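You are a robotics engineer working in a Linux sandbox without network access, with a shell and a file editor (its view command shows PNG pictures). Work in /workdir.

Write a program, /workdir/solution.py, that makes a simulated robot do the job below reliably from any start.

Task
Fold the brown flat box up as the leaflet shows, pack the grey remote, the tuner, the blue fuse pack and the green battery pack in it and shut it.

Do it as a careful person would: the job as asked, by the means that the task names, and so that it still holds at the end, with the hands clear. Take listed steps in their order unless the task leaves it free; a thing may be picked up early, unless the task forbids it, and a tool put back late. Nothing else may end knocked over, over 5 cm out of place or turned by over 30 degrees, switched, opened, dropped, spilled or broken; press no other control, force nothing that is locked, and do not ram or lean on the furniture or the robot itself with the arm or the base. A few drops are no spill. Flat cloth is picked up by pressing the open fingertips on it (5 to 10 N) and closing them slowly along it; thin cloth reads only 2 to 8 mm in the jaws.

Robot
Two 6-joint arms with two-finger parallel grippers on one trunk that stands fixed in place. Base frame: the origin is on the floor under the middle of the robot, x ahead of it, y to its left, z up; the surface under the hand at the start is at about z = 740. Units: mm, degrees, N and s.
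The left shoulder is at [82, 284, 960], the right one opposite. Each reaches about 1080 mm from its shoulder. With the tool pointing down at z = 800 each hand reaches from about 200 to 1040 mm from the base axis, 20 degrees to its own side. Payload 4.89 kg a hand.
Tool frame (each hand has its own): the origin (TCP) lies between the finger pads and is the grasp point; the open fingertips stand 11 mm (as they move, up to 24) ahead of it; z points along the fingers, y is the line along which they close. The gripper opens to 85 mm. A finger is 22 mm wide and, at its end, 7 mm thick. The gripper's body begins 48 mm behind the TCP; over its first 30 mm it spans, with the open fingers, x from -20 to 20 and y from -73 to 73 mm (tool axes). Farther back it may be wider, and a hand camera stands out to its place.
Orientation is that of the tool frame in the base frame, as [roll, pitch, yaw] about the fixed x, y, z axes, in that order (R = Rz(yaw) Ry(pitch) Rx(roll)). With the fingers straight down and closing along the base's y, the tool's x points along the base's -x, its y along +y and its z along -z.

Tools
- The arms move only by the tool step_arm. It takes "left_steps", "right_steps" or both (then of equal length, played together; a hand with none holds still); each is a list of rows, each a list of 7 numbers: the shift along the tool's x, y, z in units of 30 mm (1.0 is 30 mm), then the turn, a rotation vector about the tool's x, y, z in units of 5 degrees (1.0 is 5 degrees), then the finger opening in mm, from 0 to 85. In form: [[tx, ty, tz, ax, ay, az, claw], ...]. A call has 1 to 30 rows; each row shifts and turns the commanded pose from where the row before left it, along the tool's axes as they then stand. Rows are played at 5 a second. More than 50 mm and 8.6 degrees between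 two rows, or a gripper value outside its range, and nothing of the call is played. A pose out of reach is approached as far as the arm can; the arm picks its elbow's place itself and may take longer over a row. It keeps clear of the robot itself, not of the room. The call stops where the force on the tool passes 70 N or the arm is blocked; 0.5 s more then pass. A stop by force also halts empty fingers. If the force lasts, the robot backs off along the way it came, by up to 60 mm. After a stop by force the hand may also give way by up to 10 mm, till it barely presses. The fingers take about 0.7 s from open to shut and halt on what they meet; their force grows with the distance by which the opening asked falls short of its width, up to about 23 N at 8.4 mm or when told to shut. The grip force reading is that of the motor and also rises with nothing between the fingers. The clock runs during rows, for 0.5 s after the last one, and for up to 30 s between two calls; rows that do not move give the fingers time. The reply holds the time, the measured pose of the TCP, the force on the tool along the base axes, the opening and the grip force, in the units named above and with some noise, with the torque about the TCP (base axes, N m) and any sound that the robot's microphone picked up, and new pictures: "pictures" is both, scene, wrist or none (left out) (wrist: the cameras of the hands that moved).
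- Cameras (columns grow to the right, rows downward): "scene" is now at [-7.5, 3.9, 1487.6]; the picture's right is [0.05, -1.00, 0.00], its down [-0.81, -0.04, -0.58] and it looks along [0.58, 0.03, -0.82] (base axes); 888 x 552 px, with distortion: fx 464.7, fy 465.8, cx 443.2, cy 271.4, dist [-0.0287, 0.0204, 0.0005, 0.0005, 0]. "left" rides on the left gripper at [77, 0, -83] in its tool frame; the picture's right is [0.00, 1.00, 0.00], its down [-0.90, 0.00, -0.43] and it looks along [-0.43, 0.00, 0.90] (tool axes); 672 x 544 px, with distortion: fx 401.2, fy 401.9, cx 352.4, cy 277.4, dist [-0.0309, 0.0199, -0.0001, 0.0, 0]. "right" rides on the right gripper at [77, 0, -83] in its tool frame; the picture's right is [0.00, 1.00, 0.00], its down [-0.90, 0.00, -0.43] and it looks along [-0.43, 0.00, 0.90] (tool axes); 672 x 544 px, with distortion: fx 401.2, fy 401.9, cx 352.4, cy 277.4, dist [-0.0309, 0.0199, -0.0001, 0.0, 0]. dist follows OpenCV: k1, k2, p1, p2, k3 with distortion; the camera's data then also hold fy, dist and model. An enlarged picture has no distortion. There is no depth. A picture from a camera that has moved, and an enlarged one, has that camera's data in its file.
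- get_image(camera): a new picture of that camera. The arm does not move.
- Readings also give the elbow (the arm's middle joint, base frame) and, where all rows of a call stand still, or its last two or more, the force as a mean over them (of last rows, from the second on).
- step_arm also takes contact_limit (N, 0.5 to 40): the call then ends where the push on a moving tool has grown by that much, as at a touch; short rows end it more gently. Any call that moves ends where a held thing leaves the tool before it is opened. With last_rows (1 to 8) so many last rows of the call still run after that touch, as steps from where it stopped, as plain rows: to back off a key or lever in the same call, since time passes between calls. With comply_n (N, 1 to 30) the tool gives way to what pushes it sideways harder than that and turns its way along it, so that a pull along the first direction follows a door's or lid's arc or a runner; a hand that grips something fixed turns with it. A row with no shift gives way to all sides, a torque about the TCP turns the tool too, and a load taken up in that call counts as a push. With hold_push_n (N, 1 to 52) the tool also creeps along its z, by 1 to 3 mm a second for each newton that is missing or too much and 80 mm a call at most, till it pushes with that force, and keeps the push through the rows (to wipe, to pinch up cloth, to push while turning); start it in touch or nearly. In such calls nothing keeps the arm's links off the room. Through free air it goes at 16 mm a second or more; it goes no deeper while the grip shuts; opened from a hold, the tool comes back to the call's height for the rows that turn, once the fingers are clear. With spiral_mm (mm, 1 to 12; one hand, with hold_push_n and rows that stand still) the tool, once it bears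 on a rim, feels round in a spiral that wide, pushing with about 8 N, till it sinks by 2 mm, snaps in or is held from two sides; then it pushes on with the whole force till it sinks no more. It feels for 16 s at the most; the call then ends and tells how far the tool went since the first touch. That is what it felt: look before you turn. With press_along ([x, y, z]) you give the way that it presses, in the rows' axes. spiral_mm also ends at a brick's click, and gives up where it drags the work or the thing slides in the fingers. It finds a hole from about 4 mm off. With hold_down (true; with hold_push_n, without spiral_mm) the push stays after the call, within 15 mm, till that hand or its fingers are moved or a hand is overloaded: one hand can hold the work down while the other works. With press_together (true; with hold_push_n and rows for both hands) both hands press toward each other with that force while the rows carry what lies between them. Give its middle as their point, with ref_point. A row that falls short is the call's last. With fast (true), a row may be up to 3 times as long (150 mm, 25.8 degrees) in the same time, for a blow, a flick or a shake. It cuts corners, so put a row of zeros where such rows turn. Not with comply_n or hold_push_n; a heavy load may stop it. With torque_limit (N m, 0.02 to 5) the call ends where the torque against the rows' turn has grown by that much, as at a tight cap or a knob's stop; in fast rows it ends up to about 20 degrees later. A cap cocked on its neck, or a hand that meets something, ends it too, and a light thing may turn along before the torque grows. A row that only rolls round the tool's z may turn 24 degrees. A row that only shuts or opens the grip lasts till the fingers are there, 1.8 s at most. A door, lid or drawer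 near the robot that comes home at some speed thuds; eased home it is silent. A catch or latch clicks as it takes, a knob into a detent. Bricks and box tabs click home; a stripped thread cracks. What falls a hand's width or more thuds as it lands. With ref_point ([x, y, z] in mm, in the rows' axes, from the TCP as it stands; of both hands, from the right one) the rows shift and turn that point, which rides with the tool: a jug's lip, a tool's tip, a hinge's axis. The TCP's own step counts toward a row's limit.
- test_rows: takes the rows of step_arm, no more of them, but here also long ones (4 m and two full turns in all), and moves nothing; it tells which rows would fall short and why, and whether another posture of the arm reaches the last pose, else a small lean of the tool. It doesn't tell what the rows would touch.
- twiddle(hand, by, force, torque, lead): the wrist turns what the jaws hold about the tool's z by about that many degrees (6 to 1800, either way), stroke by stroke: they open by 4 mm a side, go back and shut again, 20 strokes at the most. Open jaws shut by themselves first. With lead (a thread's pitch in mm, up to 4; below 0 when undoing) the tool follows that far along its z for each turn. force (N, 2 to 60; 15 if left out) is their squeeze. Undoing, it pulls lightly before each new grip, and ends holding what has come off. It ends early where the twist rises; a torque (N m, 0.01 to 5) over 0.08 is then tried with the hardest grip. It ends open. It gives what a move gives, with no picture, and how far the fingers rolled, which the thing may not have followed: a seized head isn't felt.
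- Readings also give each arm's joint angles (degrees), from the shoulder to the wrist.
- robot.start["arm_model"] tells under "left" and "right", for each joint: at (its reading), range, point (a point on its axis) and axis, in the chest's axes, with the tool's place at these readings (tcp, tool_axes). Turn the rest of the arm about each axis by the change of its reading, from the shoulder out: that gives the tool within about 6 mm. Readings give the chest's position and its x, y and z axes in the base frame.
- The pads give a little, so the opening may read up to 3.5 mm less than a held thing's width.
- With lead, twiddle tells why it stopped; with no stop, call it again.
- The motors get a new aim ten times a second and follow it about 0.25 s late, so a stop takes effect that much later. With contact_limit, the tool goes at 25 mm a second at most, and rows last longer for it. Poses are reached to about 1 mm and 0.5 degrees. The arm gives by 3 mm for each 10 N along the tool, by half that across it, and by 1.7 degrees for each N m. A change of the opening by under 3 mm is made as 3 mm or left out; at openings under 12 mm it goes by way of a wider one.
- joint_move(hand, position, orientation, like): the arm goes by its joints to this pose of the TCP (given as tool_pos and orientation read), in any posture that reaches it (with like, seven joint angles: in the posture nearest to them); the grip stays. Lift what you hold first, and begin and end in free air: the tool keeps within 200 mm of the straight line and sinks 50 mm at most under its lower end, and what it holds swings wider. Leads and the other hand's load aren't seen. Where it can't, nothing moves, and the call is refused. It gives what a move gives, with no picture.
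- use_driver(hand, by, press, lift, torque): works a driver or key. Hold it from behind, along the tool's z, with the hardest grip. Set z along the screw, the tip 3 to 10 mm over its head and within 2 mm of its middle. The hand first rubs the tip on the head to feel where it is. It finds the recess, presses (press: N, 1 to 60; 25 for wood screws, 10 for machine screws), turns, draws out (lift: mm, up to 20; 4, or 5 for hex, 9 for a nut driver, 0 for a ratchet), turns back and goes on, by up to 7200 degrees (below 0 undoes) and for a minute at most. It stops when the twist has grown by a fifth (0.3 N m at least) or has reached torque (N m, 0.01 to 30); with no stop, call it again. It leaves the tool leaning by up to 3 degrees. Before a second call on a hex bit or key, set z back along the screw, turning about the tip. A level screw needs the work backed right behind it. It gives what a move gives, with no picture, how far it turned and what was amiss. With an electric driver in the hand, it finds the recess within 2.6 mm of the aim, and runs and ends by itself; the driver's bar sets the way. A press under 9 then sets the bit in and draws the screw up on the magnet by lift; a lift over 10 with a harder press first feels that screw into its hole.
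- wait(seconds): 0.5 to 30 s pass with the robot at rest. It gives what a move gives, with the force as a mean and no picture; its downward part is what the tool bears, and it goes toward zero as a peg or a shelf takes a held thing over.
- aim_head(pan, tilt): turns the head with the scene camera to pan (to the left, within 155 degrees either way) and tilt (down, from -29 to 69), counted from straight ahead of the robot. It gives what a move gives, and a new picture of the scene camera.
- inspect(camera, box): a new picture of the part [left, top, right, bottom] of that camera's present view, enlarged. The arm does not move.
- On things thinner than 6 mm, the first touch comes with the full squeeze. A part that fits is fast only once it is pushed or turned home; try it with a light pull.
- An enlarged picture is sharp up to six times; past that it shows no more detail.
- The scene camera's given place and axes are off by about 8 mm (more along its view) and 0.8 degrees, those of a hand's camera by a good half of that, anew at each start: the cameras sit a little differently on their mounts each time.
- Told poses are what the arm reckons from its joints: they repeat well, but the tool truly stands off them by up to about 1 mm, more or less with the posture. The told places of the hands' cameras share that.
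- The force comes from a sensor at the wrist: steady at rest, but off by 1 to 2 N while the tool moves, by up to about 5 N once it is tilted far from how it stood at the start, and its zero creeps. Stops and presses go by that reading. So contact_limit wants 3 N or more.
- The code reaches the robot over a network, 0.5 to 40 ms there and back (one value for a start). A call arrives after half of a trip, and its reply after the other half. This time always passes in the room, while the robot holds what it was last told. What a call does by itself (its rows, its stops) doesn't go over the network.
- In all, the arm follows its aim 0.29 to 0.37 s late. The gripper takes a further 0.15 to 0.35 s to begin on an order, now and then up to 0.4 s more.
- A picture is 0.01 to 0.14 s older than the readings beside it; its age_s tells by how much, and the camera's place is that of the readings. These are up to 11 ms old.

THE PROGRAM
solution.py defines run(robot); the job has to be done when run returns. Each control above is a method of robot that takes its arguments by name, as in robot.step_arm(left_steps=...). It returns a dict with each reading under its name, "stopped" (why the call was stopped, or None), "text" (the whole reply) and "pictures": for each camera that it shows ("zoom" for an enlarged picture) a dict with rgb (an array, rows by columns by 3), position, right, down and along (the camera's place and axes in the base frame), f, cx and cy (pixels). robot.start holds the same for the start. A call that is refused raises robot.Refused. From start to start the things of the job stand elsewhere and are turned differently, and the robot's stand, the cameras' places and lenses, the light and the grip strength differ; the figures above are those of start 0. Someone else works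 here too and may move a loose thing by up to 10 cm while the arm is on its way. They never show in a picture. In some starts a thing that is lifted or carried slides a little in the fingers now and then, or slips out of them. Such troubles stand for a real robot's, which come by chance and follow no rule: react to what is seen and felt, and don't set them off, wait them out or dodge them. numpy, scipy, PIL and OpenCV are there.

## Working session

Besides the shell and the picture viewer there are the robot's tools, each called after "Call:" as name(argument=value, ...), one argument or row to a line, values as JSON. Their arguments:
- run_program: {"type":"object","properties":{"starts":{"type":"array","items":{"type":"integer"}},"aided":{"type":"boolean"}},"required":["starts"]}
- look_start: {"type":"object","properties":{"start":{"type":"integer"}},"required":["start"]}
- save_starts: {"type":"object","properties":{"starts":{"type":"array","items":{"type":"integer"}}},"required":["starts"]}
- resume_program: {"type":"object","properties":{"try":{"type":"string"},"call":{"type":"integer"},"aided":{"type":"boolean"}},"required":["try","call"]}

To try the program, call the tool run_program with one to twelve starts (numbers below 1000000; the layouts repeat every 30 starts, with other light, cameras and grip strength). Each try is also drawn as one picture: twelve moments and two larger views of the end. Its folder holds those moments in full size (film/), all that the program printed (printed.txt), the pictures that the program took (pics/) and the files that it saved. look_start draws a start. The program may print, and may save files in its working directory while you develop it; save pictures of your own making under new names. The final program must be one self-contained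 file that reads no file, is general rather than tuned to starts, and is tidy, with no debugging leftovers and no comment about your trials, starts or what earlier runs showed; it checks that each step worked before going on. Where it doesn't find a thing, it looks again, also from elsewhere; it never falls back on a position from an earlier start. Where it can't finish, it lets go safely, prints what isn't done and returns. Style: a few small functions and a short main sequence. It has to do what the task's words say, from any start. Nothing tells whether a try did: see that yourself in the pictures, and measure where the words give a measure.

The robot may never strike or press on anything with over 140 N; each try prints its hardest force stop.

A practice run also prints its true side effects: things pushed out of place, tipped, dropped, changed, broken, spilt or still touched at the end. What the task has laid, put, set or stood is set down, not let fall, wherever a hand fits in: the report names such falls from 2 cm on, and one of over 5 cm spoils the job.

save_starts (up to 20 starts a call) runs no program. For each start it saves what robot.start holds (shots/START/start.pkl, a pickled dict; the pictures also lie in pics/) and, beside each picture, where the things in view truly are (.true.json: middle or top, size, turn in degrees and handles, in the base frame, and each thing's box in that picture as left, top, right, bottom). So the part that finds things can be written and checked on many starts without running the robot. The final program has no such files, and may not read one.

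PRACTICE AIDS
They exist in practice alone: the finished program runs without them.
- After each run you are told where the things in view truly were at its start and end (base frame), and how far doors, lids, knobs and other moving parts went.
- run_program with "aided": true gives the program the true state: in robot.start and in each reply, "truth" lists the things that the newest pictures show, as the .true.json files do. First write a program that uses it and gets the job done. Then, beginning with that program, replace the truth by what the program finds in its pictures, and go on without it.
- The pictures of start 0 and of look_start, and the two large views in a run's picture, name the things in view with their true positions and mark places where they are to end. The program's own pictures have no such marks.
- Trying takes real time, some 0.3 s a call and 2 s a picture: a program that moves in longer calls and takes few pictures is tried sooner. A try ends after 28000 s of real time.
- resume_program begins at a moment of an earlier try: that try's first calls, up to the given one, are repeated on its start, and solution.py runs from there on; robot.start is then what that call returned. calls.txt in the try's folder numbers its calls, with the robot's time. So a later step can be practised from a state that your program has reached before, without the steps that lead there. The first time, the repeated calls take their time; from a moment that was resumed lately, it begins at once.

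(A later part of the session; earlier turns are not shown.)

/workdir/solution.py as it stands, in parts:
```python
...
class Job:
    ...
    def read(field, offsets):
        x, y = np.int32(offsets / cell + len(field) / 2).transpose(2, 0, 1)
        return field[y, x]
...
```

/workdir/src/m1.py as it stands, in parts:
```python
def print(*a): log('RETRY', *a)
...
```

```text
truly, parts that move: brown flat box left front ear turns from 90 (shut) to 0 (open) degrees: -0 at the start, -55.7 to 145.9 on the way, 89.6 at the end; brown flat box inner wall turns from 90 (shut) to 0 (open) degrees: -0 at the start, -0 to 123.6 on the way, 87.6 at the end; brown flat box wall top turns from 90 (shut) to 0 (open) degrees: -0 at the start, -0.3 to 93.1 on the way, 91.6 at the end; brown flat box front wall turns from 90 (shut) to 0 (open) degrees: -0 at the start, -0.1 to 91.8 on the way, 89.4 at the end; brown flat box left side turns from 90 (shut) to 0 (open) degrees: 0 at the start, 0 to 153.7 on the way, 89.5 at the end; brown flat box right lid wing turns from 90 (shut) to 0 (open) degrees: 0 at the start, 0 to 168.4 on the way, 94.7 at the end; brown flat box lid flap turns from 90 (shut) to 0 (open) degrees: 0 at the start, 0 to 120.4 on the way, 86.6 at the end; brown flat box lid turns from 90 (shut) to 0 (open) degrees: -0 at the start, -1.9 to 93.1 on the way, 93.1 at the end
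The box is folded, packed and shut.

start 2205: the program ran to its end; ended at 758 s after 450 calls; force stops 0; side effects: none; picture: runs/064_start2205/film.png
truly, at the start (base frame, mm): brown flat box middle [610.0, 147.0, 741.0], turned -20.0 degrees; grey remote middle [866.0, -223.0, 749.0], turned 91.0 degrees; brown flat box inside top [610.0, 149.0, 743.0], turned -20.0 degrees; tuner middle [689.0, -325.0, 748.0], turned 151.0 degrees; blue fuse pack middle [560.0, 527.0, 751.0], turned 9.0 degrees; green battery pack middle [699.0, 569.0, 749.0], turned 154.0 degrees; brown flat box left back ear middle [529.0, 293.0, 741.0], turned to 0.0 degrees (shut 90.0, open 0.0); brown flat box left lid wing middle [575.0, 393.0, 741.0], turned to 0.0 degrees (shut 90.0, open 0.0); brown flat box left side middle [492.0, 190.0, 741.0], turned to 0.0 degrees (shut 90.0, open 0.0); brown flat box back wall middle [647.0, 251.0, 741.0], turned to -0.0 degrees (shut 90.0, open 0.0); brown flat box lid middle [683.0, 350.0, 741.0], turned to 0.0 degrees (shut 90.0, open 0.0); brown flat box inner wall middle [554.0, -8.0, 741.0], turned to -0.0 degrees (shut 90.0, open 0.0); brown flat box wall top middle [563.0, 17.0, 741.0], turned to -0.0 degrees (shut 90.0, open 0.0); brown flat box lid flap middle [717.0, 445.0, 741.0], turned to 0.0 degrees (shut 90.0, open 0.0); brown flat box front wall middle [572.0, 43.0, 741.0], turned to -0.0 degrees (shut 90.0, open 0.0); brown flat box left front ear middle [454.0, 84.0, 741.0], turned to -0.0 degrees (shut 90.0, open 0.0)
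truly, at the end (base frame, mm): brown flat box middle [575.0, 126.0, 741.0], turned -21.0 degrees; grey remote middle [626.0, 118.0, 752.0], turned 157.0 degrees; brown flat box inside top [576.0, 128.0, 743.0], turned -21.0 degrees; tuner middle [527.0, 113.0, 751.0], turned 69.0 degrees; blue fuse pack middle [537.0, 185.0, 754.0], turned -113.0 degrees; green battery pack middle [587.0, 168.0, 752.0], turned 68.0 degrees; brown flat box left back ear middle [535.0, 231.0, 766.0], turned to 89.4 degrees (shut 90.0, open 0.0); brown flat box back wall middle [606.0, 208.0, 766.0], turned to 87.3 degrees (shut 90.0, open 0.0); brown flat box lid middle [578.0, 133.0, 790.0], turned to 92.4 degrees (shut 90.0, open 0.0); brown flat box right back ear middle [675.0, 177.0, 766.0], turned to 89.4 degrees (shut 90.0, open 0.0); brown flat box left lid wing middle [486.0, 165.0, 771.0], turned to 89.5 degrees (shut 90.0, open 0.0); brown flat box left side middle [480.0, 163.0, 766.0], turned to 89.3 degrees (shut 90.0, open 0.0); brown flat box right lid wing middle [666.0, 95.0, 771.0], turned to 92.5 degrees (shut 90.0, open 0.0); brown flat box right side middle [670.0, 90.0, 766.0], turned to 89.3 degrees (shut 90.0, open 0.0); brown flat box wall top middle [545.0, 48.0, 790.0], turned to 89.6 degrees (shut 90.0, open 0.0); brown flat box lid flap middle [548.0, 56.0, 771.0], turned to 87.1 degrees (shut 90.0, open 0.0)
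truly, parts that move: brown flat box left back ear turns from 90 (shut) to 0 (open) degrees: 0 at the start, -58.8 to 170.3 on the way, 89.4 at the end; brown flat box left lid wing turns from 90 (shut) to 0 (open) degrees: 0 at the start, 0 to 167.5 on the way, 89.5 at the end; brown flat box left side turns from 90 (shut) to 0 (open) degrees: 0 at the start, 0 to 154.6 on the way, 89.3 at the end; brown flat box back wall turns from 90 (shut) to 0 (open) degrees: -0 at the start, -1.6 to 90.7 on the way, 87.3 at the end; brown flat box lid turns from 90 (shut) to 0 (open) degrees: 0 at the start, -2 to 92.4 on the way, 92.4 at the end; brown flat box inner wall turns from 90 (shut) to 0 (open) degrees: -0 at the start, -0 to 125.5 on the way, 89.6 at the end; brown flat box wall top turns from 90 (shut) to 0 (open) degrees: -0 at the start, -0 to 91.3 on the way, 89.6 at the end; brown flat box lid flap turns from 90 (shut) to 0 (open) degrees: 0 at the start, 0 to 112.5 on the way, 87.1 at the end
The box is folded, packed and shut.

start 2245: the program ran to its end; ended at 712 s after 411 calls; force stops 0; side effects: none; picture: runs/064_start2245/film.png
truly, at the start (base frame, mm): brown flat box middle [613.0, -78.0, 741.0], turned 10.0 degrees; grey remote middle [610.0, -373.0, 749.0], turned -61.0 degrees; brown flat box inside top [613.0, -77.0, 743.0], turned 10.0 degrees; tuner middle [807.0, -384.0, 748.0], turned -10.0 degrees; blue fuse pack middle [766.0, 232.0, 751.0], turned 8.0 degrees; green battery pack middle [753.0, 320.0, 749.0], turned 36.0 degrees; brown flat box right lid wing middle [688.0, 158.0, 741.0], turned to 0.0 degrees (shut 90.0, open 0.0); brown flat box lid flap middle [557.0, 234.0, 741.0], turned to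 0.0 degrees (shut 90.0, open 0.0); brown flat box lid middle [575.0, 135.0, 741.0], turned to 0.0 degrees (shut 90.0, open 0.0); brown flat box inner wall middle [642.0, -241.0, 741.0], turned to -0.0 degrees (shut 90.0, open 0.0); brown flat box right back ear middle [717.0, 52.0, 741.0], turned to 0.0 degrees (shut 90.0, open 0.0); brown flat box wall top middle [637.0, -214.0, 741.0], turned to -0.0 degrees (shut 90.0, open 0.0); brown flat box back wall middle [594.0, 31.0, 741.0], turned to -0.0 degrees (shut 90.0, open 0.0); brown flat box front wall middle [633.0, -187.0, 741.0], turned to -0.0 degrees (shut 90.0, open 0.0); brown flat box left lid wing middle [461.0, 117.0, 741.0], turned to 0.0 degrees (shut 90.0, open 0.0); brown flat box left front ear middle [509.0, -211.0, 741.0], turned to -0.0 degrees (shut 90.0, open 0.0)
truly, at the end (base frame, mm): brown flat box middle [616.0, -85.0, 741.0], turned 9.0 degrees; grey remote middle [665.0, -67.0, 752.0], turned 9.0 degrees; brown flat box inside top [616.0, -83.0, 743.0], turned 9.0 degrees; tuner middle [596.0, -120.0, 751.0], turned -81.0 degrees; blue fuse pack middle [555.0, -54.0, 754.0], turned -82.0 degrees; green battery pack middle [607.0, -45.0, 752.0], turned -81.0 degrees; brown flat box wall top middle [630.0, -167.0, 790.0], turned to 90.4 degrees (shut 90.0, open 0.0); brown flat box left front ear middle [558.0, -179.0, 766.0], turned to 89.6 degrees (shut 90.0, open 0.0); brown flat box front wall middle [630.0, -170.0, 766.0], turned to 89.4 degrees (shut 90.0, open 0.0); brown flat box lid flap middle [629.0, -159.0, 769.0], turned to 86.8 degrees (shut 90.0, open 0.0); brown flat box inner wall middle [629.0, -163.0, 766.0], turned to 88.8 degrees (shut 90.0, open 0.0); brown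 flat box right front ear middle [701.0, -155.0, 766.0], turned to 89.6 degrees (shut 90.0, open 0.0); brown flat box lid middle [615.0, -78.0, 789.0], turned to 92.9 degrees (shut 90.0, open 0.0); brown flat box left lid wing middle [520.0, -96.0, 770.0], turned to 89.6 degrees (shut 90.0, open 0.0); brown flat box left side middle [516.0, -101.0, 766.0], turned to 89.4 degrees (shut 90.0, open 0.0); brown flat box right lid wing middle [710.0, -65.0, 771.0], turned to 95.1 degrees (shut 90.0, open 0.0)
truly, parts that move: brown flat box right lid wing turns from 90 (shut) to 0 (open) degrees: 0 at the start, 0 to 169.5 on the way, 95.1 at the end; brown flat box lid flap turns from 90 (shut) to 0 (open) degrees: 0 at the start, 0 to 116.4 on the way, 86.8 at the end; brown flat box lid turns from 90 (shut) to 0 (open) degrees: 0 at the start, -1.9 to 92.9 on the way, 92.9 at the end; brown flat box inner wall turns from 90 (shut) to 0 (open) degrees: -0 at the start, -0 to 123.1 on the way, 88.8 at the end; brown flat box right back ear turns from 90 (shut) to 0 (open) degrees: 0 at the start, -40.5 to 170.1 on the way, 89.4 at the end; brown flat box wall top turns from 90 (shut) to 0 (open) degrees: -0 at the start, -0 to 91.8 on the way, 90.4 at the end; brown flat box back wall turns from 90 (shut) to 0 (open) degrees: -0 at the start, -1.8 to 90.7 on the way, 87.4 at the end; brown flat box front wall turns from 90 (shut) to 0 (open) degrees: -0 at the start, -0 to 91.7 on the way, 89.4 at the end
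The box is folded, packed and shut.

start 2278: the program ran to its end; ended at 725 s after 441 calls; force stops 0; side effects: none; picture: runs/064_start2278/film.png
truly, at the start (base frame, mm): brown flat box middle [506.0, 26.0, 741.0], turned 2.0 degrees; grey remote middle [548.0, -198.0, 749.0], turned 98.0 degrees; brown flat box inside top [506.0, 27.0, 743.0], turned 2.0 degrees; tuner middle [609.0, -321.0, 748.0], turned 64.0 degrees; blue fuse pack middle [520.0, 433.0, 751.0], turned -131.0 degrees; green battery pack middle [725.0, 391.0, 749.0], turned 17.0 degrees; brown flat box inner wall middle [513.0, -139.0, 741.0], turned to -0.0 degrees (shut 90.0, open 0.0); brown flat box right front ear middle [636.0, -82.0, 741.0], turned to -0.0 degrees (shut 90.0, open 0.0); brown flat box wall top middle [512.0, -112.0, 741.0], turned to -0.0 degrees (shut 90.0, open 0.0); brown flat box front wall middle [511.0, -85.0, 741.0], turned to -0.0 degrees (shut 90.0, open 0.0); brown flat box right lid wing middle [613.0, 250.0, 741.0], turned to 0.0 degrees (shut 90.0, open 0.0); brown flat box lid flap middle [493.0, 343.0, 741.0], turned to 0.0 degrees (shut 90.0, open 0.0); brown flat box right side middle [632.0, 31.0, 741.0], turned to 0.0 degrees (shut 90.0, open 0.0); brown flat box left front ear middle [385.0, -92.0, 741.0], turned to -0.0 degrees (shut 90.0, open 0.0); brown flat box lid middle [498.0, 242.0, 741.0], turned to 0.0 degrees (shut 90.0, open 0.0); brown flat box right back ear middle [627.0, 141.0, 741.0], turned to 0.0 degrees (shut 90.0, open 0.0)
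truly, at the end (base frame, mm): brown flat box middle [507.0, 36.0, 741.0], turned 1.0 degrees; grey remote middle [558.0, 43.0, 752.0], turned -180.0 degrees; brown flat box inside top [507.0, 38.0, 743.0], turned 1.0 degrees; tuner middle [469.0, 4.0, 751.0], turned 91.0 degrees; blue fuse pack middle [450.0, 75.0, 754.0], turned 90.0 degrees; green battery pack middle [502.0, 77.0, 752.0], turned -89.0 degrees; brown flat box right back ear middle [580.0, 121.0, 766.0], turned to 89.4 degrees (shut 90.0, open 0.0); brown flat box back wall middle [505.0, 124.0, 766.0], turned to 87.4 degrees (shut 90.0, open 0.0); brown flat box left back ear middle [430.0, 118.0, 766.0], turned to 89.4 degrees (shut 90.0, open 0.0); brown flat box wall top middle [509.0, -48.0, 789.0], turned to 90.7 degrees (shut 90.0, open 0.0); brown flat box lid middle [507.0, 43.0, 788.0], turned to 93.3 degrees (shut 90.0, open 0.0); brown flat box right front ear middle [581.0, -46.0, 766.0], turned to 89.6 degrees (shut 90.0, open 0.0); brown flat box right lid wing middle [603.0, 42.0, 770.0], turned to 91.8 degrees (shut 90.0, open 0.0); brown flat box front wall middle [509.0, -51.0, 766.0], turned to 89.4 degrees (shut 90.0, open 0.0); brown flat box inner wall middle [509.0, -44.0, 766.0], turned to 88.4 degrees (shut 90.0, open 0.0); brown flat box right side middle [609.0, 38.0, 766.0], turned to 89.4 degrees (shut 90.0, open 0.0)
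truly, parts that move: brown flat box inner wall turns from 90 (shut) to 0 (open) degrees: -0 at the start, -0 to 124.1 on the way, 88.4 at the end; brown flat box right front ear turns from 90 (shut) to 0 (open) degrees: -0 at the start, -43.8 to 144.4 on the way, 89.6 at the end; brown flat box wall top turns from 90 (shut) to 0 (open) degrees: -0 at the start, -0 to 92.2 on the way, 90.7 at the end; brown flat box front wall turns from 90 (shut) to 0 (open) degrees: -0 at the start, -0 to 92.2 on the way, 89.4 at the end; brown flat box right lid wing turns from 90 (shut) to 0 (open) degrees: 0 at the start, 0 to 164.2 on the way, 91.8 at the end; brown flat box lid flap turns from 90 (shut) to 0 (open) degrees: 0 at the start, 0 to 110.4 on the way, 86.3 at the end; brown flat box right side turns from 90 (shut) to 0 (open) degrees: 0 at the start, 0 to 150.5 on the way, 89.4 at the end; brown flat box left front ear turns from 90 (shut) to 0 (open) degrees: -0 at the start, -54.2 to 148.6 on the way, 89.6 at the end
The box is folded, packed and shut.

start 2309: the program ran to its end; ended at 741 s after 437 calls; force stops 0; side effects: none; picture: runs/064_start2309/film.png
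truly, at the start (base frame, mm): brown flat box middle [575.0, 186.0, 741.0], turned 173.0 degrees; grey remote middle [506.0, -333.0, 749.0], turned 71.0 degrees; brown flat box inside top [575.0, 184.0, 743.0], turned 173.0 degrees; tuner middle [629.0, -284.0, 748.0], turned 144.0 degrees; blue fuse pack middle [806.0, 391.0, 751.0], turned 175.0 degrees; green battery pack middle [583.0, 510.0, 749.0], turned -5.0 degrees; brown flat box lid flap middle [538.0, -129.0, 741.0], turned to 0.0 degrees (shut 90.0, open 0.0); brown flat box right front ear middle [463.0, 312.0, 741.0], turned to -0.0 degrees (shut 90.0, open 0.0); brown flat box lid middle [550.0, -29.0, 741.0], turned to 0.0 degrees (shut 90.0, open 0.0); brown flat box inner wall middle [594.0, 350.0, 741.0], turned to -0.0 degrees (shut 90.0, open 0.0); brown flat box wall top middle [591.0, 323.0, 741.0], turned to -0.0 degrees (shut 90.0, open 0.0); brown flat box front wall middle [588.0, 296.0, 741.0], turned to -0.0 degrees (shut 90.0, open 0.0); brown flat box left lid wing middle [664.0, -46.0, 741.0], turned to 0.0 degrees (shut 90.0, open 0.0); brown flat box right lid wing middle [434.0, -19.0, 741.0], turned to 0.0 degrees (shut 90.0, open 0.0); brown flat box right side middle [450.0, 200.0, 741.0], turned to 0.0 degrees (shut 90.0, open 0.0); brown flat box back wall middle [562.0, 76.0, 741.0], turned to -0.0 degrees (shut 90.0, open 0.0)
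truly, at the end (base frame, mm): brown flat box middle [568.0, 197.0, 741.0], turned 175.0 degrees; grey remote middle [618.0, 188.0, 752.0], turned 177.0 degrees; brown flat box inside top [568.0, 195.0, 743.0], turned 175.0 degrees; tuner middle [529.0, 231.0, 751.0], turned 86.0 degrees; blue fuse pack middle [509.0, 162.0, 754.0], turned 85.0 degrees; green battery pack middle [561.0, 156.0, 752.0], turned -95.0 degrees; brown flat box wall top middle [575.0, 280.0, 789.0], turned to 93.0 degrees (shut 90.0, open 0.0); brown flat box lid flap middle [575.0, 272.0, 770.0], turned to 87.0 degrees (shut 90.0, open 0.0); brown flat box front wall middle [576.0, 284.0, 766.0], turned to 89.4 degrees (shut 90.0, open 0.0); brown flat box inner wall middle [575.0, 277.0, 766.0], turned to 86.1 degrees (shut 90.0, open 0.0); brown flat box lid middle [567.0, 190.0, 790.0], turned to 92.6 degrees (shut 90.0, open 0.0); brown flat box right lid wing middle [471.0, 202.0, 771.0], turned to 89.2 degrees (shut 90.0, open 0.0); brown flat box left lid wing middle [663.0, 185.0, 771.0], turned to 92.7 degrees (shut 90.0, open 0.0); brown flat box right side middle [467.0, 206.0, 766.0], turned to 89.7 degrees (shut 90.0, open 0.0); brown flat box left side middle [669.0, 188.0, 766.0], turned to 89.7 degrees (shut 90.0, open 0.0); brown flat box back wall middle [560.0, 110.0, 766.0], turned to 87.3 degrees (shut 90.0, open 0.0)
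truly, parts that move: brown flat box lid flap turns from 90 (shut) to 0 (open) degrees: 0 at the start, 0 to 118.1 on the way, 87 at the end; brown flat box right front ear turns from 90 (shut) to 0 (open) degrees: -0 at the start, -52.6 to 145.8 on the way, 89.6 at the end; brown flat box lid turns from 90 (shut) to 0 (open) degrees: 0 at the start, -2 to 92.6 on the way, 92.6 at the end; brown flat box inner wall turns from 90 (shut) to 0 (open) degrees: -0 at the start, -0 to 123 on the way, 86.1 at the end; brown flat box wall top turns from 90 (shut) to 0 (open) degrees: -0 at the start, -0 to 94.6 on the way, 93 at the end; brown flat box front wall turns from 90 (shut) to 0 (open) degrees: -0 at the start, -0.1 to 92.1 on the way, 89.4 at the end; brown flat box left lid wing turns from 90 (shut) to 0 (open) degrees: 0 at the start, 0 to 165.6 on the way, 92.7 at the end; brown flat box right lid wing turns from 90 (shut) to 0 (open) degrees: 0 at the start, 0 to 164.6 on the way, 89.2 at the end
The box is folded, packed and shut.

start 2321: the program ran to its end; ended at 777 s after 440 calls; force stops 0; side effects: none; picture: runs/064_start2321/film.png
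truly, at the start (base frame, mm): brown flat box middle [699.0, 107.0, 741.0], turned 151.0 degrees; grey remote middle [630.0, -419.0, 749.0], turned 0.0 degrees; brown flat box inside top [698.0, 106.0, 743.0], turned 151.0 degrees; tuner middle [783.0, -364.0, 748.0], turned -29.0 degrees; blue fuse pack middle [952.0, 263.0, 751.0], turned 36.0 degrees; green battery pack middle [579.0, 347.0, 749.0], turned 46.0 degrees; brown flat box right front ear middle [645.0, 267.0, 741.0], turned to -0.0 degrees (shut 90.0, open 0.0); brown flat box right side middle [589.0, 169.0, 741.0], turned to 0.0 degrees (shut 90.0, open 0.0); brown flat box front wall middle [753.0, 204.0, 741.0], turned to -0.0 degrees (shut 90.0, open 0.0); brown flat box wall top middle [767.0, 228.0, 741.0], turned to -0.0 degrees (shut 90.0, open 0.0); brown flat box inner wall middle [780.0, 251.0, 741.0], turned to -0.0 degrees (shut 90.0, open 0.0); brown flat box lid flap middle [543.0, -169.0, 741.0], turned to 0.0 degrees (shut 90.0, open 0.0); brown flat box lid middle [592.0, -81.0, 741.0], turned to 0.0 degrees (shut 90.0, open 0.0); brown flat box right back ear middle [535.0, 73.0, 741.0], turned to 0.0 degrees (shut 90.0, open 0.0); brown flat box right lid wing middle [490.0, -27.0, 741.0], turned to 0.0 degrees (shut 90.0, open 0.0); brown flat box left lid wing middle [691.0, -141.0, 741.0], turned to 0.0 degrees (shut 90.0, open 0.0)
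truly, at the end (base frame, mm): brown flat box middle [700.0, 112.0, 741.0], turned 152.0 degrees; grey remote middle [742.0, 84.0, 752.0], turned -27.0 degrees; brown flat box inside top [699.0, 111.0, 743.0], turned 152.0 degrees; tuner middle [691.0, 151.0, 751.0], turned -118.0 degrees; blue fuse pack middle [632.0, 103.0, 754.0], turned -118.0 degrees; green battery pack middle [678.0, 78.0, 752.0], turned -117.0 degrees; brown flat box right lid wing middle [612.0, 154.0, 771.0], turned to 89.7 degrees (shut 90.0, open 0.0); brown flat box right side middle [610.0, 160.0, 766.0], turned to 89.5 degrees (shut 90.0, open 0.0); brown flat box wall top middle [739.0, 186.0, 789.0], turned to 91.3 degrees (shut 90.0, open 0.0); brown flat box lid flap middle [735.0, 179.0, 770.0], turned to 86.9 degrees (shut 90.0, open 0.0); brown flat box front wall middle [741.0, 189.0, 766.0], turned to 89.4 degrees (shut 90.0, open 0.0); brown flat box inner wall middle [737.0, 183.0, 766.0], turned to 87.8 degrees (shut 90.0, open 0.0); brown flat box lid middle [697.0, 106.0, 789.0], turned to 92.7 degrees (shut 90.0, open 0.0); brown flat box right back ear middle [595.0, 74.0, 766.0], turned to 89.4 degrees (shut 90.0, open 0.0); brown flat box back wall middle [659.0, 35.0, 766.0], turned to 87.4 degrees (shut 90.0, open 0.0)
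truly, parts that move: brown flat box right front ear turns from 90 (shut) to 0 (open) degrees: -0 at the start, -48.9 to 148.7 on the way, 89.6 at the end; brown flat box right side turns from 90 (shut) to 0 (open) degrees: 0 at the start, 0 to 151.8 on the way, 89.5 at the end; brown flat box front wall turns from 90 (shut) to 0 (open) degrees: -0 at the start, -0.1 to 92 on the way, 89.4 at the end; brown flat box wall top turns from 90 (shut) to 0 (open) degrees: -0 at the start, -0 to 92.8 on the way, 91.3 at the end; brown flat box inner wall turns from 90 (shut) to 0 (open) degrees: -0 at the start, -0 to 125.5 on the way, 87.8 at the end; brown flat box lid flap turns from 90 (shut) to 0 (open) degrees: 0 at the start, 0 to 120.3 on the way, 86.9 at the end; brown flat box lid turns from 90 (shut) to 0 (open) degrees: 0 at the start, -1.9 to 92.7 on the way, 92.7 at the end; brown flat box right back ear turns from 90 (shut) to 0 (open) degrees: 0 at the start, -48.9 to 171.1 on the way, 89.4 at the end
The box is folded, packed and shut.

start 2344: the program ran to its end; ended at 748 s after 422 calls; force stops 0; side effects: none; picture: runs/064_start2344/film.png
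truly, at the start (base frame, mm): brown flat box middle [650.0, 23.0, 741.0], turned 24.0 degrees; grey remote middle [672.0, -320.0, 749.0], turned 105.0 degrees; brown flat box inside top [649.0, 25.0, 743.0], turned 24.0 degrees; tuner middle [827.0, -205.0, 748.0], turned 71.0 degrees; blue fuse pack middle [655.0, 405.0, 751.0], turned -113.0 degrees; green battery pack middle [865.0, 396.0, 749.0], turned -62.0 degrees; brown flat box right lid wing middle [666.0, 271.0, 741.0], turned to 0.0 degrees (shut 90.0, open 0.0); brown flat box inner wall middle [718.0, -127.0, 741.0], turned to -0.0 degrees (shut 90.0, open 0.0); brown flat box left front ear middle [582.0, -131.0, 741.0], turned to -0.0 degrees (shut 90.0, open 0.0); brown flat box wall top middle [707.0, -103.0, 741.0], turned to -0.0 degrees (shut 90.0, open 0.0); brown flat box front wall middle [695.0, -78.0, 741.0], turned to -0.0 degrees (shut 90.0, open 0.0); brown flat box right back ear middle [720.0, 175.0, 741.0], turned to 0.0 degrees (shut 90.0, open 0.0); brown flat box lid flap middle [520.0, 313.0, 741.0], turned to 0.0 degrees (shut 90.0, open 0.0); brown flat box lid middle [562.0, 221.0, 741.0], turned to -0.0 degrees (shut 90.0, open 0.0); brown flat box left side middle [535.0, -28.0, 741.0], turned to 0.0 degrees (shut 90.0, open 0.0); brown flat box right front ear middle [811.0, -28.0, 741.0], turned to -0.0 degrees (shut 90.0, open 0.0)
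truly, at the end (base frame, mm): brown flat box middle [653.0, 14.0, 741.0], turned 23.0 degrees; grey remote middle [697.0, 42.0, 752.0], turned -158.0 degrees; brown flat box inside top [653.0, 16.0, 743.0], turned 23.0 degrees; tuner middle [628.0, -31.0, 751.0], turned 113.0 degrees; blue fuse pack middle [586.0, 31.0, 754.0], turned -68.0 degrees; green battery pack middle [635.0, 50.0, 752.0], turned -67.0 degrees; brown flat box right back ear middle [689.0, 120.0, 766.0], turned to 89.4 degrees (shut 90.0, open 0.0); brown flat box back wall middle [619.0, 95.0, 766.0], turned to 87.4 degrees (shut 90.0, open 0.0); brown flat box left front ear middle [619.0, -91.0, 766.0], turned to 89.6 degrees (shut 90.0, open 0.0); brown flat box wall top middle [686.0, -63.0, 789.0], turned to 93.0 degrees (shut 90.0, open 0.0); brown flat box left back ear middle [552.0, 62.0, 766.0], turned to 89.4 degrees (shut 90.0, open 0.0); brown flat box front wall middle [687.0, -66.0, 766.0], turned to 89.4 degrees (shut 90.0, open 0.0); brown flat box lid flap middle [683.0, -55.0, 770.0], turned to 87.1 degrees (shut 90.0, open 0.0); brown flat box inner wall middle [684.0, -59.0, 766.0], turned to 86.1 degrees (shut 90.0, open 0.0); brown flat box lid middle [650.0, 21.0, 790.0], turned to 92.5 degrees (shut 90.0, open 0.0); brown flat box left side middle [560.0, -25.0, 766.0], turned to 89.8 degrees (shut 90.0, open 0.0)
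truly, parts that move: brown flat box right lid wing turns from 90 (shut) to 0 (open) degrees: 0 at the start, 0 to 166.8 on the way, 94 at the end; brown flat box inner wall turns from 90 (shut) to 0 (open) degrees: -0 at the start, -0 to 124.9 on the way, 86.1 at the end; brown flat box left front ear turns from 90 (shut) to 0 (open) degrees: -0 at the start, -59.5 to 146 on the way, 89.6 at the end; brown flat box wall top turns from 90 (shut) to 0 (open) degrees: -0 at the start, -0 to 95.1 on the way, 93 at the end; brown flat box front wall turns from 90 (shut) to 0 (open) degrees: -0 at the start, -0 to 91.6 on the way, 89.4 at the end; brown flat box right back ear turns from 90 (shut) to 0 (open) degrees: 0 at the start, -46.7 to 169.8 on the way, 89.4 at the end; brown flat box lid flap turns from 90 (shut) to 0 (open) degrees: 0 at the start, 0 to 121.7 on the way, 87.1 at the end; brown flat box lid turns from 90 (shut) to 0 (open) degrees: -0 at the start, -2 to 92.5 on the way, 92.5 at the end
The box is folded, packed and shut.

start 2396: the program ran to its end; ended at 797 s after 454 calls; force stops 0; side effects: none; picture: runs/064_start2396/film.png
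truly, at the start (base frame, mm): brown flat box middle [640.0, 15.0, 741.0], turned 26.0 degrees; grey remote middle [547.0, -326.0, 749.0], turned 30.0 degrees; brown flat box inside top [640.0, 17.0, 743.0], turned 26.0 degrees; tuner middle [798.0, -314.0, 748.0], turned 109.0 degrees; blue fuse pack middle [745.0, 303.0, 751.0], turned 103.0 degrees; green battery pack middle [830.0, 306.0, 749.0], turned 105.0 degrees; brown flat box right lid wing middle [650.0, 263.0, 741.0], turned to 0.0 degrees (shut 90.0, open 0.0); brown flat box lid middle [547.0, 210.0, 741.0], turned to -0.0 degrees (shut 90.0, open 0.0); brown flat box lid flap middle [503.0, 302.0, 741.0], turned to 0.0 degrees (shut 90.0, open 0.0); brown flat box left front ear middle [576.0, -140.0, 741.0], turned to -0.0 degrees (shut 90.0, open 0.0); brown flat box back wall middle [593.0, 115.0, 741.0], turned to -0.0 degrees (shut 90.0, open 0.0); brown flat box right back ear middle [706.0, 169.0, 741.0], turned to 0.0 degrees (shut 90.0, open 0.0); brown flat box left side middle [527.0, -39.0, 741.0], turned to 0.0 degrees (shut 90.0, open 0.0); brown flat box left lid wing middle [441.0, 163.0, 741.0], turned to 0.0 degrees (shut 90.0, open 0.0); brown flat box front wall middle [688.0, -85.0, 741.0], turned to -0.0 degrees (shut 90.0, open 0.0); brown flat box wall top middle [700.0, -109.0, 741.0], turned to -0.0 degrees (shut 90.0, open 0.0)
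truly, at the end (base frame, mm): brown flat box middle [642.0, 10.0, 741.0], turned 24.0 degrees; grey remote middle [685.0, 38.0, 752.0], turned 23.0 degrees; brown flat box inside top [642.0, 11.0, 743.0], turned 24.0 degrees; tuner middle [620.0, -34.0, 751.0], turned 113.0 degrees; blue fuse pack middle [574.0, 24.0, 754.0], turned 113.0 degrees; green battery pack middle [622.0, 44.0, 752.0], turned 114.0 degrees; brown flat box right back ear middle [677.0, 117.0, 766.0], turned to 89.4 degrees (shut 90.0, open 0.0); brown flat box left front ear middle [610.0, -96.0, 766.0], turned to 89.6 degrees (shut 90.0, open 0.0); brown flat box back wall middle [607.0, 90.0, 766.0], turned to 87.4 degrees (shut 90.0, open 0.0); brown flat box wall top middle [677.0, -66.0, 790.0], turned to 89.7 degrees (shut 90.0, open 0.0); brown flat box left back ear middle [540.0, 55.0, 766.0], turned to 89.4 degrees (shut 90.0, open 0.0); brown flat box front wall middle [678.0, -69.0, 766.0], turned to 89.4 degrees (shut 90.0, open 0.0); brown flat box lid flap middle [673.0, -59.0, 769.0], turned to 86.8 degrees (shut 90.0, open 0.0); brown flat box inner wall middle [675.0, -63.0, 766.0], turned to 89.5 degrees (shut 90.0, open 0.0); brown flat box lid middle [640.0, 16.0, 789.0], turned to 92.8 degrees (shut 90.0, open 0.0); brown flat box left side middle [550.0, -32.0, 766.0], turned to 89.3 degrees (shut 90.0, open 0.0)
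truly, parts that move: brown flat box right lid wing turns from 90 (shut) to 0 (open) degrees: 0 at the start, 0 to 168.2 on the way, 94 at the end; brown flat box lid turns from 90 (shut) to 0 (open) degrees: -0 at the start, -1.9 to 92.8 on the way, 92.8 at the end; brown flat box lid flap turns from 90 (shut) to 0 (open) degrees: 0 at the start, 0 to 117.8 on the way, 86.8 at the end; brown flat box left front ear turns from 90 (shut) to 0 (open) degrees: -0 at the start, -53 to 149.6 on the way, 89.6 at the end; brown flat box back wall turns from 90 (shut) to 0 (open) degrees: -0 at the start, -1.6 to 90.7 on the way, 87.4 at the end; brown flat box right back ear turns from 90 (shut) to 0 (open) degrees: 0 at the start, -52.3 to 167.8 on the way, 89.4 at the end; brown flat box left side turns from 90 (shut) to 0 (open) degrees: 0 at the start, 0 to 152.9 on the way, 89.3 at the end; brown flat box left lid wing turns from 90 (shut) to 0 (open) degrees: 0 at the start, 0 to 166.4 on the way, 89.4 at the end
The box is folded, packed and shut.

start 2417: the program ran to its end; ended at 726 s after 422 calls; force stops 0; side effects: none; picture: runs/064_start2417/film.png
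truly, at the start (base frame, mm): brown flat box middle [561.0, -176.0, 741.0], turned 7.0 degrees; grey remote middle [530.0, -456.0, 749.0], turned -33.0 degrees; brown flat box inside top [561.0, -174.0, 743.0], turned 7.0 degrees; tuner middle [800.0, -323.0, 748.0], turned -82.0 degrees; blue fuse pack middle [741.0, 324.0, 751.0], turned 166.0 degrees; green battery pack middle [527.0, 290.0, 749.0], turned -126.0 degrees; brown flat box front wall middle [576.0, -286.0, 741.0], turned to -0.0 degrees (shut 90.0, open 0.0); brown flat box wall top middle [579.0, -313.0, 741.0], turned to -0.0 degrees (shut 90.0, open 0.0); brown flat box left front ear middle [451.0, -304.0, 741.0], turned to -0.0 degrees (shut 90.0, open 0.0); brown flat box inner wall middle [583.0, -340.0, 741.0], turned to -0.0 degrees (shut 90.0, open 0.0); brown flat box left side middle [437.0, -192.0, 741.0], turned to 0.0 degrees (shut 90.0, open 0.0); brown flat box lid middle [533.0, 38.0, 741.0], turned to 0.0 degrees (shut 90.0, open 0.0); brown flat box lid flap middle [520.0, 139.0, 741.0], turned to 0.0 degrees (shut 90.0, open 0.0); brown flat box right lid wing middle [647.0, 57.0, 741.0], turned to 0.0 degrees (shut 90.0, open 0.0); brown flat box right front ear middle [700.0, -271.0, 741.0], turned to -0.0 degrees (shut 90.0, open 0.0); brown flat box left lid wing middle [418.0, 27.0, 741.0], turned to 0.0 degrees (shut 90.0, open 0.0)
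truly, at the end (base frame, mm): brown flat box middle [559.0, -180.0, 741.0], turned 6.0 degrees; grey remote middle [606.0, -167.0, 752.0], turned 5.0 degrees; brown flat box inside top [559.0, -179.0, 743.0], turned 6.0 degrees; tuner middle [536.0, -213.0, 751.0], turned -85.0 degrees; blue fuse pack middle [498.0, -146.0, 754.0], turned 95.0 degrees; green battery pack middle [550.0, -139.0, 752.0], turned 95.0 degrees; brown flat box wall top middle [567.0, -264.0, 790.0], turned to 90.4 degrees (shut 90.0, open 0.0); brown flat box lid flap middle [566.0, -255.0, 769.0], turned to 86.8 degrees (shut 90.0, open 0.0); brown flat box front wall middle [568.0, -267.0, 766.0], turned to 89.4 degrees (shut 90.0, open 0.0); brown flat box inner wall middle [567.0, -260.0, 766.0], turned to 88.7 degrees (shut 90.0, open 0.0); brown flat box right front ear middle [639.0, -256.0, 766.0], turned to 89.6 degrees (shut 90.0, open 0.0); brown flat box left front ear middle [495.0, -271.0, 766.0], turned to 89.6 degrees (shut 90.0, open 0.0); brown flat box lid middle [558.0, -173.0, 789.0], turned to 92.8 degrees (shut 90.0, open 0.0); brown flat box right lid wing middle [654.0, -167.0, 771.0], turned to 94.1 degrees (shut 90.0, open 0.0); brown flat box left lid wing middle [462.0, -186.0, 771.0], turned to 89.5 degrees (shut 90.0, open 0.0); brown flat box right side middle [660.0, -170.0, 766.0], turned to 89.4 degrees (shut 90.0, open 0.0)
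truly, parts that move: brown flat box front wall turns from 90 (shut) to 0 (open) degrees: -0 at the start, -0.1 to 91.6 on the way, 89.4 at the end; brown flat box wall top turns from 90 (shut) to 0 (open) degrees: -0 at the start, -0 to 92.1 on the way, 90.4 at the end; brown flat box left front ear turns from 90 (shut) to 0 (open) degrees: -0 at the start, -48.9 to 151.5 on the way, 89.6 at the end; brown flat box inner wall turns from 90 (shut) to 0 (open) degrees: -0 at the start, -0 to 125.6 on the way, 88.7 at the end; brown flat box left side turns from 90 (shut) to 0 (open) degrees: 0 at the start, 0 to 151.8 on the way, 89.4 at the end; brown flat box lid turns from 90 (shut) to 0 (open) degrees: 0 at the start, -1.8 to 92.8 on the way, 92.8 at the end; brown flat box lid flap turns from 90 (shut) to 0 (open) degrees: 0 at the start, 0 to 115.1 on the way, 86.8 at the end; brown flat box right lid wing turns from 90 (shut) to 0 (open) degrees: 0 at the start, 0 to 168 on the way, 94.1 at the end
The box is folded, packed and shut.

start 2453: the program ran to its end; ended at 748 s after 443 calls; force stops 0; side effects: none; picture: runs/064_start2453/film.png
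truly, at the start (base frame, mm): brown flat box middle [616.0, -153.0, 741.0], turned -7.0 degrees; grey remote middle [571.0, -422.0, 749.0], turned 76.0 degrees; brown flat box inside top [617.0, -152.0, 743.0], turned -7.0 degrees; tuner middle [832.0, -361.0, 748.0], turned -53.0 degrees; blue fuse pack middle [546.0, 240.0, 751.0], turned 54.0 degrees; green battery pack middle [629.0, 363.0, 749.0], turned 179.0 degrees; brown flat box left lid wing middle [528.0, 78.0, 741.0], turned to 0.0 degrees (shut 90.0, open 0.0); brown flat box inner wall middle [597.0, -317.0, 741.0], turned to -0.0 degrees (shut 90.0, open 0.0); brown flat box wall top middle [600.0, -291.0, 741.0], turned to -0.0 degrees (shut 90.0, open 0.0); brown flat box front wall middle [603.0, -263.0, 741.0], turned to -0.0 degrees (shut 90.0, open 0.0); brown flat box lid middle [642.0, 61.0, 741.0], turned to 0.0 degrees (shut 90.0, open 0.0); brown flat box lid flap middle [654.0, 162.0, 741.0], turned to 0.0 degrees (shut 90.0, open 0.0); brown flat box left back ear middle [505.0, -29.0, 741.0], turned to 0.0 degrees (shut 90.0, open 0.0); brown flat box left front ear middle [478.0, -250.0, 741.0], turned to -0.0 degrees (shut 90.0, open 0.0); brown flat box right front ear middle [728.0, -280.0, 741.0], turned to -0.0 degrees (shut 90.0, open 0.0); brown flat box back wall middle [630.0, -43.0, 741.0], turned to -0.0 degrees (shut 90.0, open 0.0)
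truly, at the end (base frame, mm): brown flat box middle [613.0, -162.0, 741.0], turned -7.0 degrees; grey remote middle [663.0, -162.0, 752.0], turned 171.0 degrees; brown flat box inside top [613.0, -160.0, 743.0], turned -7.0 degrees; tuner middle [583.0, -189.0, 751.0], turned -97.0 degrees; blue fuse pack middle [562.0, -114.0, 754.0], turned -98.0 degrees; green battery pack middle [614.0, -121.0, 752.0], turned 83.0 degrees; brown flat box wall top middle [602.0, -245.0, 789.0], turned to 91.4 degrees (shut 90.0, open 0.0); brown flat box lid flap middle [604.0, -236.0, 771.0], turned to 87.2 degrees (shut 90.0, open 0.0); brown flat box front wall middle [602.0, -248.0, 766.0], turned to 89.4 degrees (shut 90.0, open 0.0); brown flat box inner wall middle [603.0, -241.0, 766.0], turned to 87.7 degrees (shut 90.0, open 0.0); brown flat box left front ear middle [531.0, -235.0, 766.0], turned to 89.6 degrees (shut 90.0, open 0.0); brown flat box right front ear middle [674.0, -253.0, 766.0], turned to 89.6 degrees (shut 90.0, open 0.0); brown flat box lid middle [614.0, -155.0, 790.0], turned to 92.3 degrees (shut 90.0, open 0.0); brown flat box left lid wing middle [517.0, -146.0, 771.0], turned to 89.5 degrees (shut 90.0, open 0.0); brown flat box left side middle [512.0, -149.0, 766.0], turned to 89.5 degrees (shut 90.0, open 0.0); brown flat box right lid wing middle [709.0, -170.0, 771.0], turned to 92.2 degrees (shut 90.0, open 0.0)
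truly, parts that move: brown flat box left lid wing turns from 90 (shut) to 0 (open) degrees: 0 at the start, 0 to 165.1 on the way, 89.5 at the end; brown flat box inner wall turns from 90 (shut) to 0 (open) degrees: -0 at the start, -0 to 123.6 on the way, 87.7 at the end; brown flat box wall top turns from 90 (shut) to 0 (open) degrees: -0 at the start, -0 to 92.9 on the way, 91.4 at the end; brown flat box front wall turns from 90 (shut) to 0 (open) degrees: -0 at the start, -0 to 92.3 on the way, 89.4 at the end; brown flat box lid turns from 90 (shut) to 0 (open) degrees: 0 at the start, -1.9 to 92.3 on the way, 92.3 at the end; brown flat box lid flap turns from 90 (shut) to 0 (open) degrees: 0 at the start, 0 to 111.4 on the way, 87.2 at the end; brown flat box left back ear turns from 90 (shut) to 0 (open) degrees: 0 at the start, -50.4 to 172 on the way, 89.4 at the end; brown flat box left front ear turns from 90 (shut) to 0 (open) degrees: -0 at the start, -50.4 to 146.2 on the way, 89.6 at the end
The box is folded, packed and shut.
```

```bash
cd /workdir && cmp solution.py final_v4.py && echo same && wc -l solution.py && python3 -c "import ast;ast.parse(open('solution.py').read());print('parses')" && grep -nE "open\(|pickle|truth|imwrite|\.save\(" solution.py | head; ls runs | tail -15
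```

```text
same
1189 solution.py
parses
063_start1262
063_start1392
063_start795
064_start2102
064_start2142
064_start2180
064_start2205
064_start2245
064_start2278
064_start2309
064_start2321
064_start2344
064_start2396
064_start2417
064_start2453
```

View /workdir/runs/064_start2321/film.png

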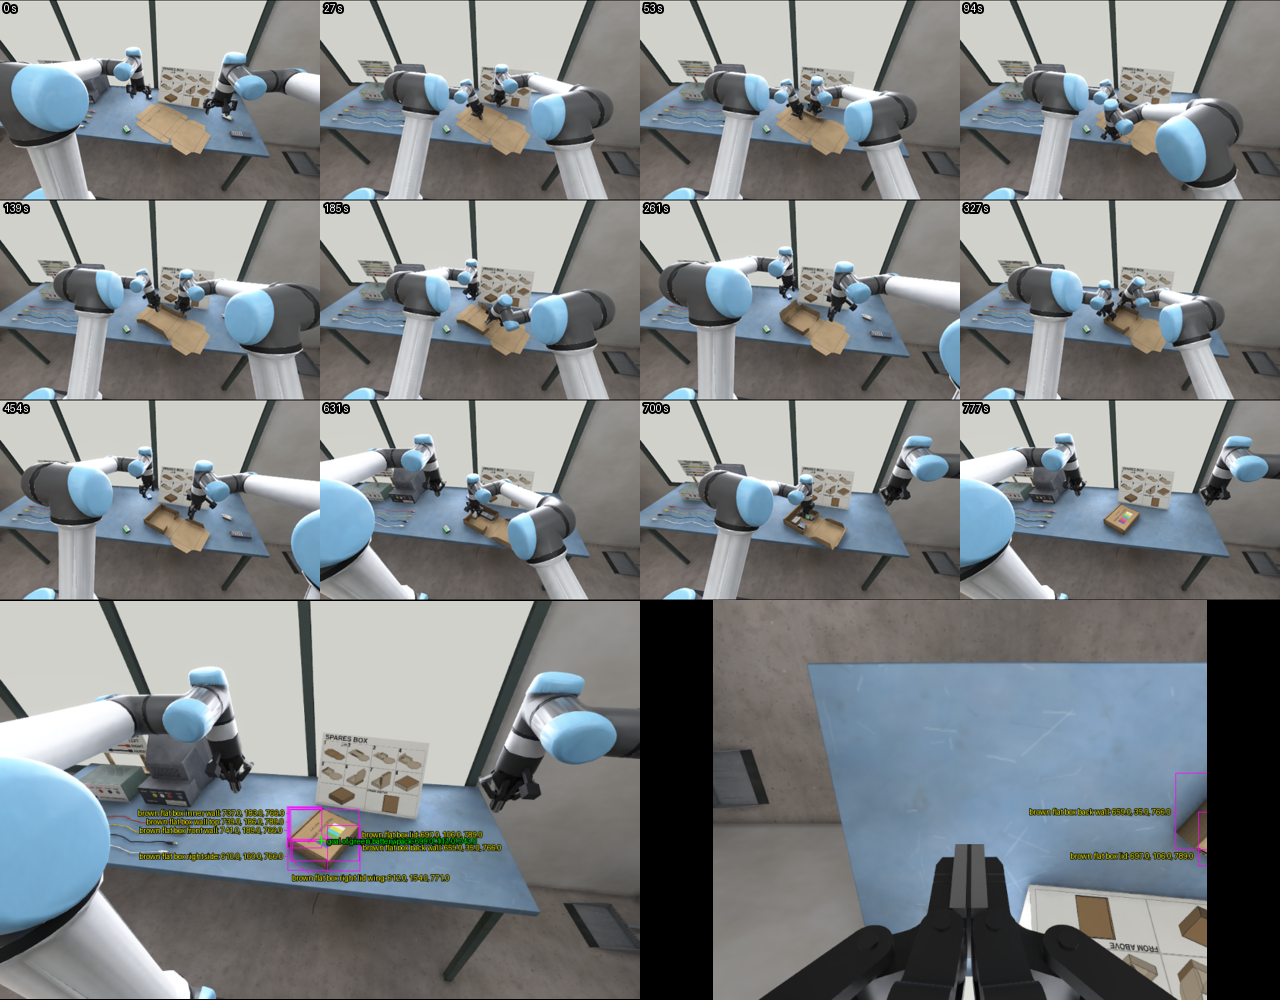

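```bash
cd /workdir && ls runs/064_start2321 runs/064_start2321/film && python3 - <<'E'
import glob,os
from PIL import Image, ImageDraw
ds=sorted(glob.glob('runs/064_start*'))
W,H=480,300
m=Image.new('RGB',(W*4,H*3))
for i,d in enumerate(ds):
    fs=sorted(glob.glob(d+'/film/*'))
    f=Image.open(d+'/film.png').crop((960,400,1280,600))
    cand=[x for x in fs if x.endswith(('.png','.jpg'))]
    if cand: f=Image.open(cand[-1]).convert('RGB')
    w,h=f.size
    f=f.crop((int(w*.22),int(h*.25),int(w*.82),int(h*.85))).resize((W,H),Image.LANCZOS)
    ImageDraw.Draw(f).text((4,4),os.path.basename(d),fill=(255,0,0))
    m.paste(f,((i%4)*W,(i//4)*H))
m.save('ends_064.png')
E
for d in runs/064_start*; do echo "$d: $(tail -n 1 $d/printed.txt)"; done
```

```text
runs/064_start2321:
calls.txt
film
film.png
pics
printed.txt
solution.py

runs/064_start2321/film:
00_0s.png
01_27s.png
02_53s.png
03_94s.png
04_139s.png
05_185s.png
06_261s.png
07_327s.png
08_454s.png
09_631s.png
10_700s.png
11_777s.png
runs/064_start2102: The box is folded, packed and shut.
runs/064_start2142: The box is folded, packed and shut.
runs/064_start2180: The box is folded, packed and shut.
runs/064_start2205: The box is folded, packed and shut.
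runs/064_start2245: The box is folded, packed and shut.
runs/064_start2278: The box is folded, packed and shut.
runs/064_start2309: The box is folded, packed and shut.
runs/064_start2321: The box is folded, packed and shut.
runs/064_start2344: The box is folded, packed and shut.
runs/064_start2396: The box is folded, packed and shut.
runs/064_start2417: The box is folded, packed and shut.
runs/064_start2453: The box is folded, packed and shut.
```

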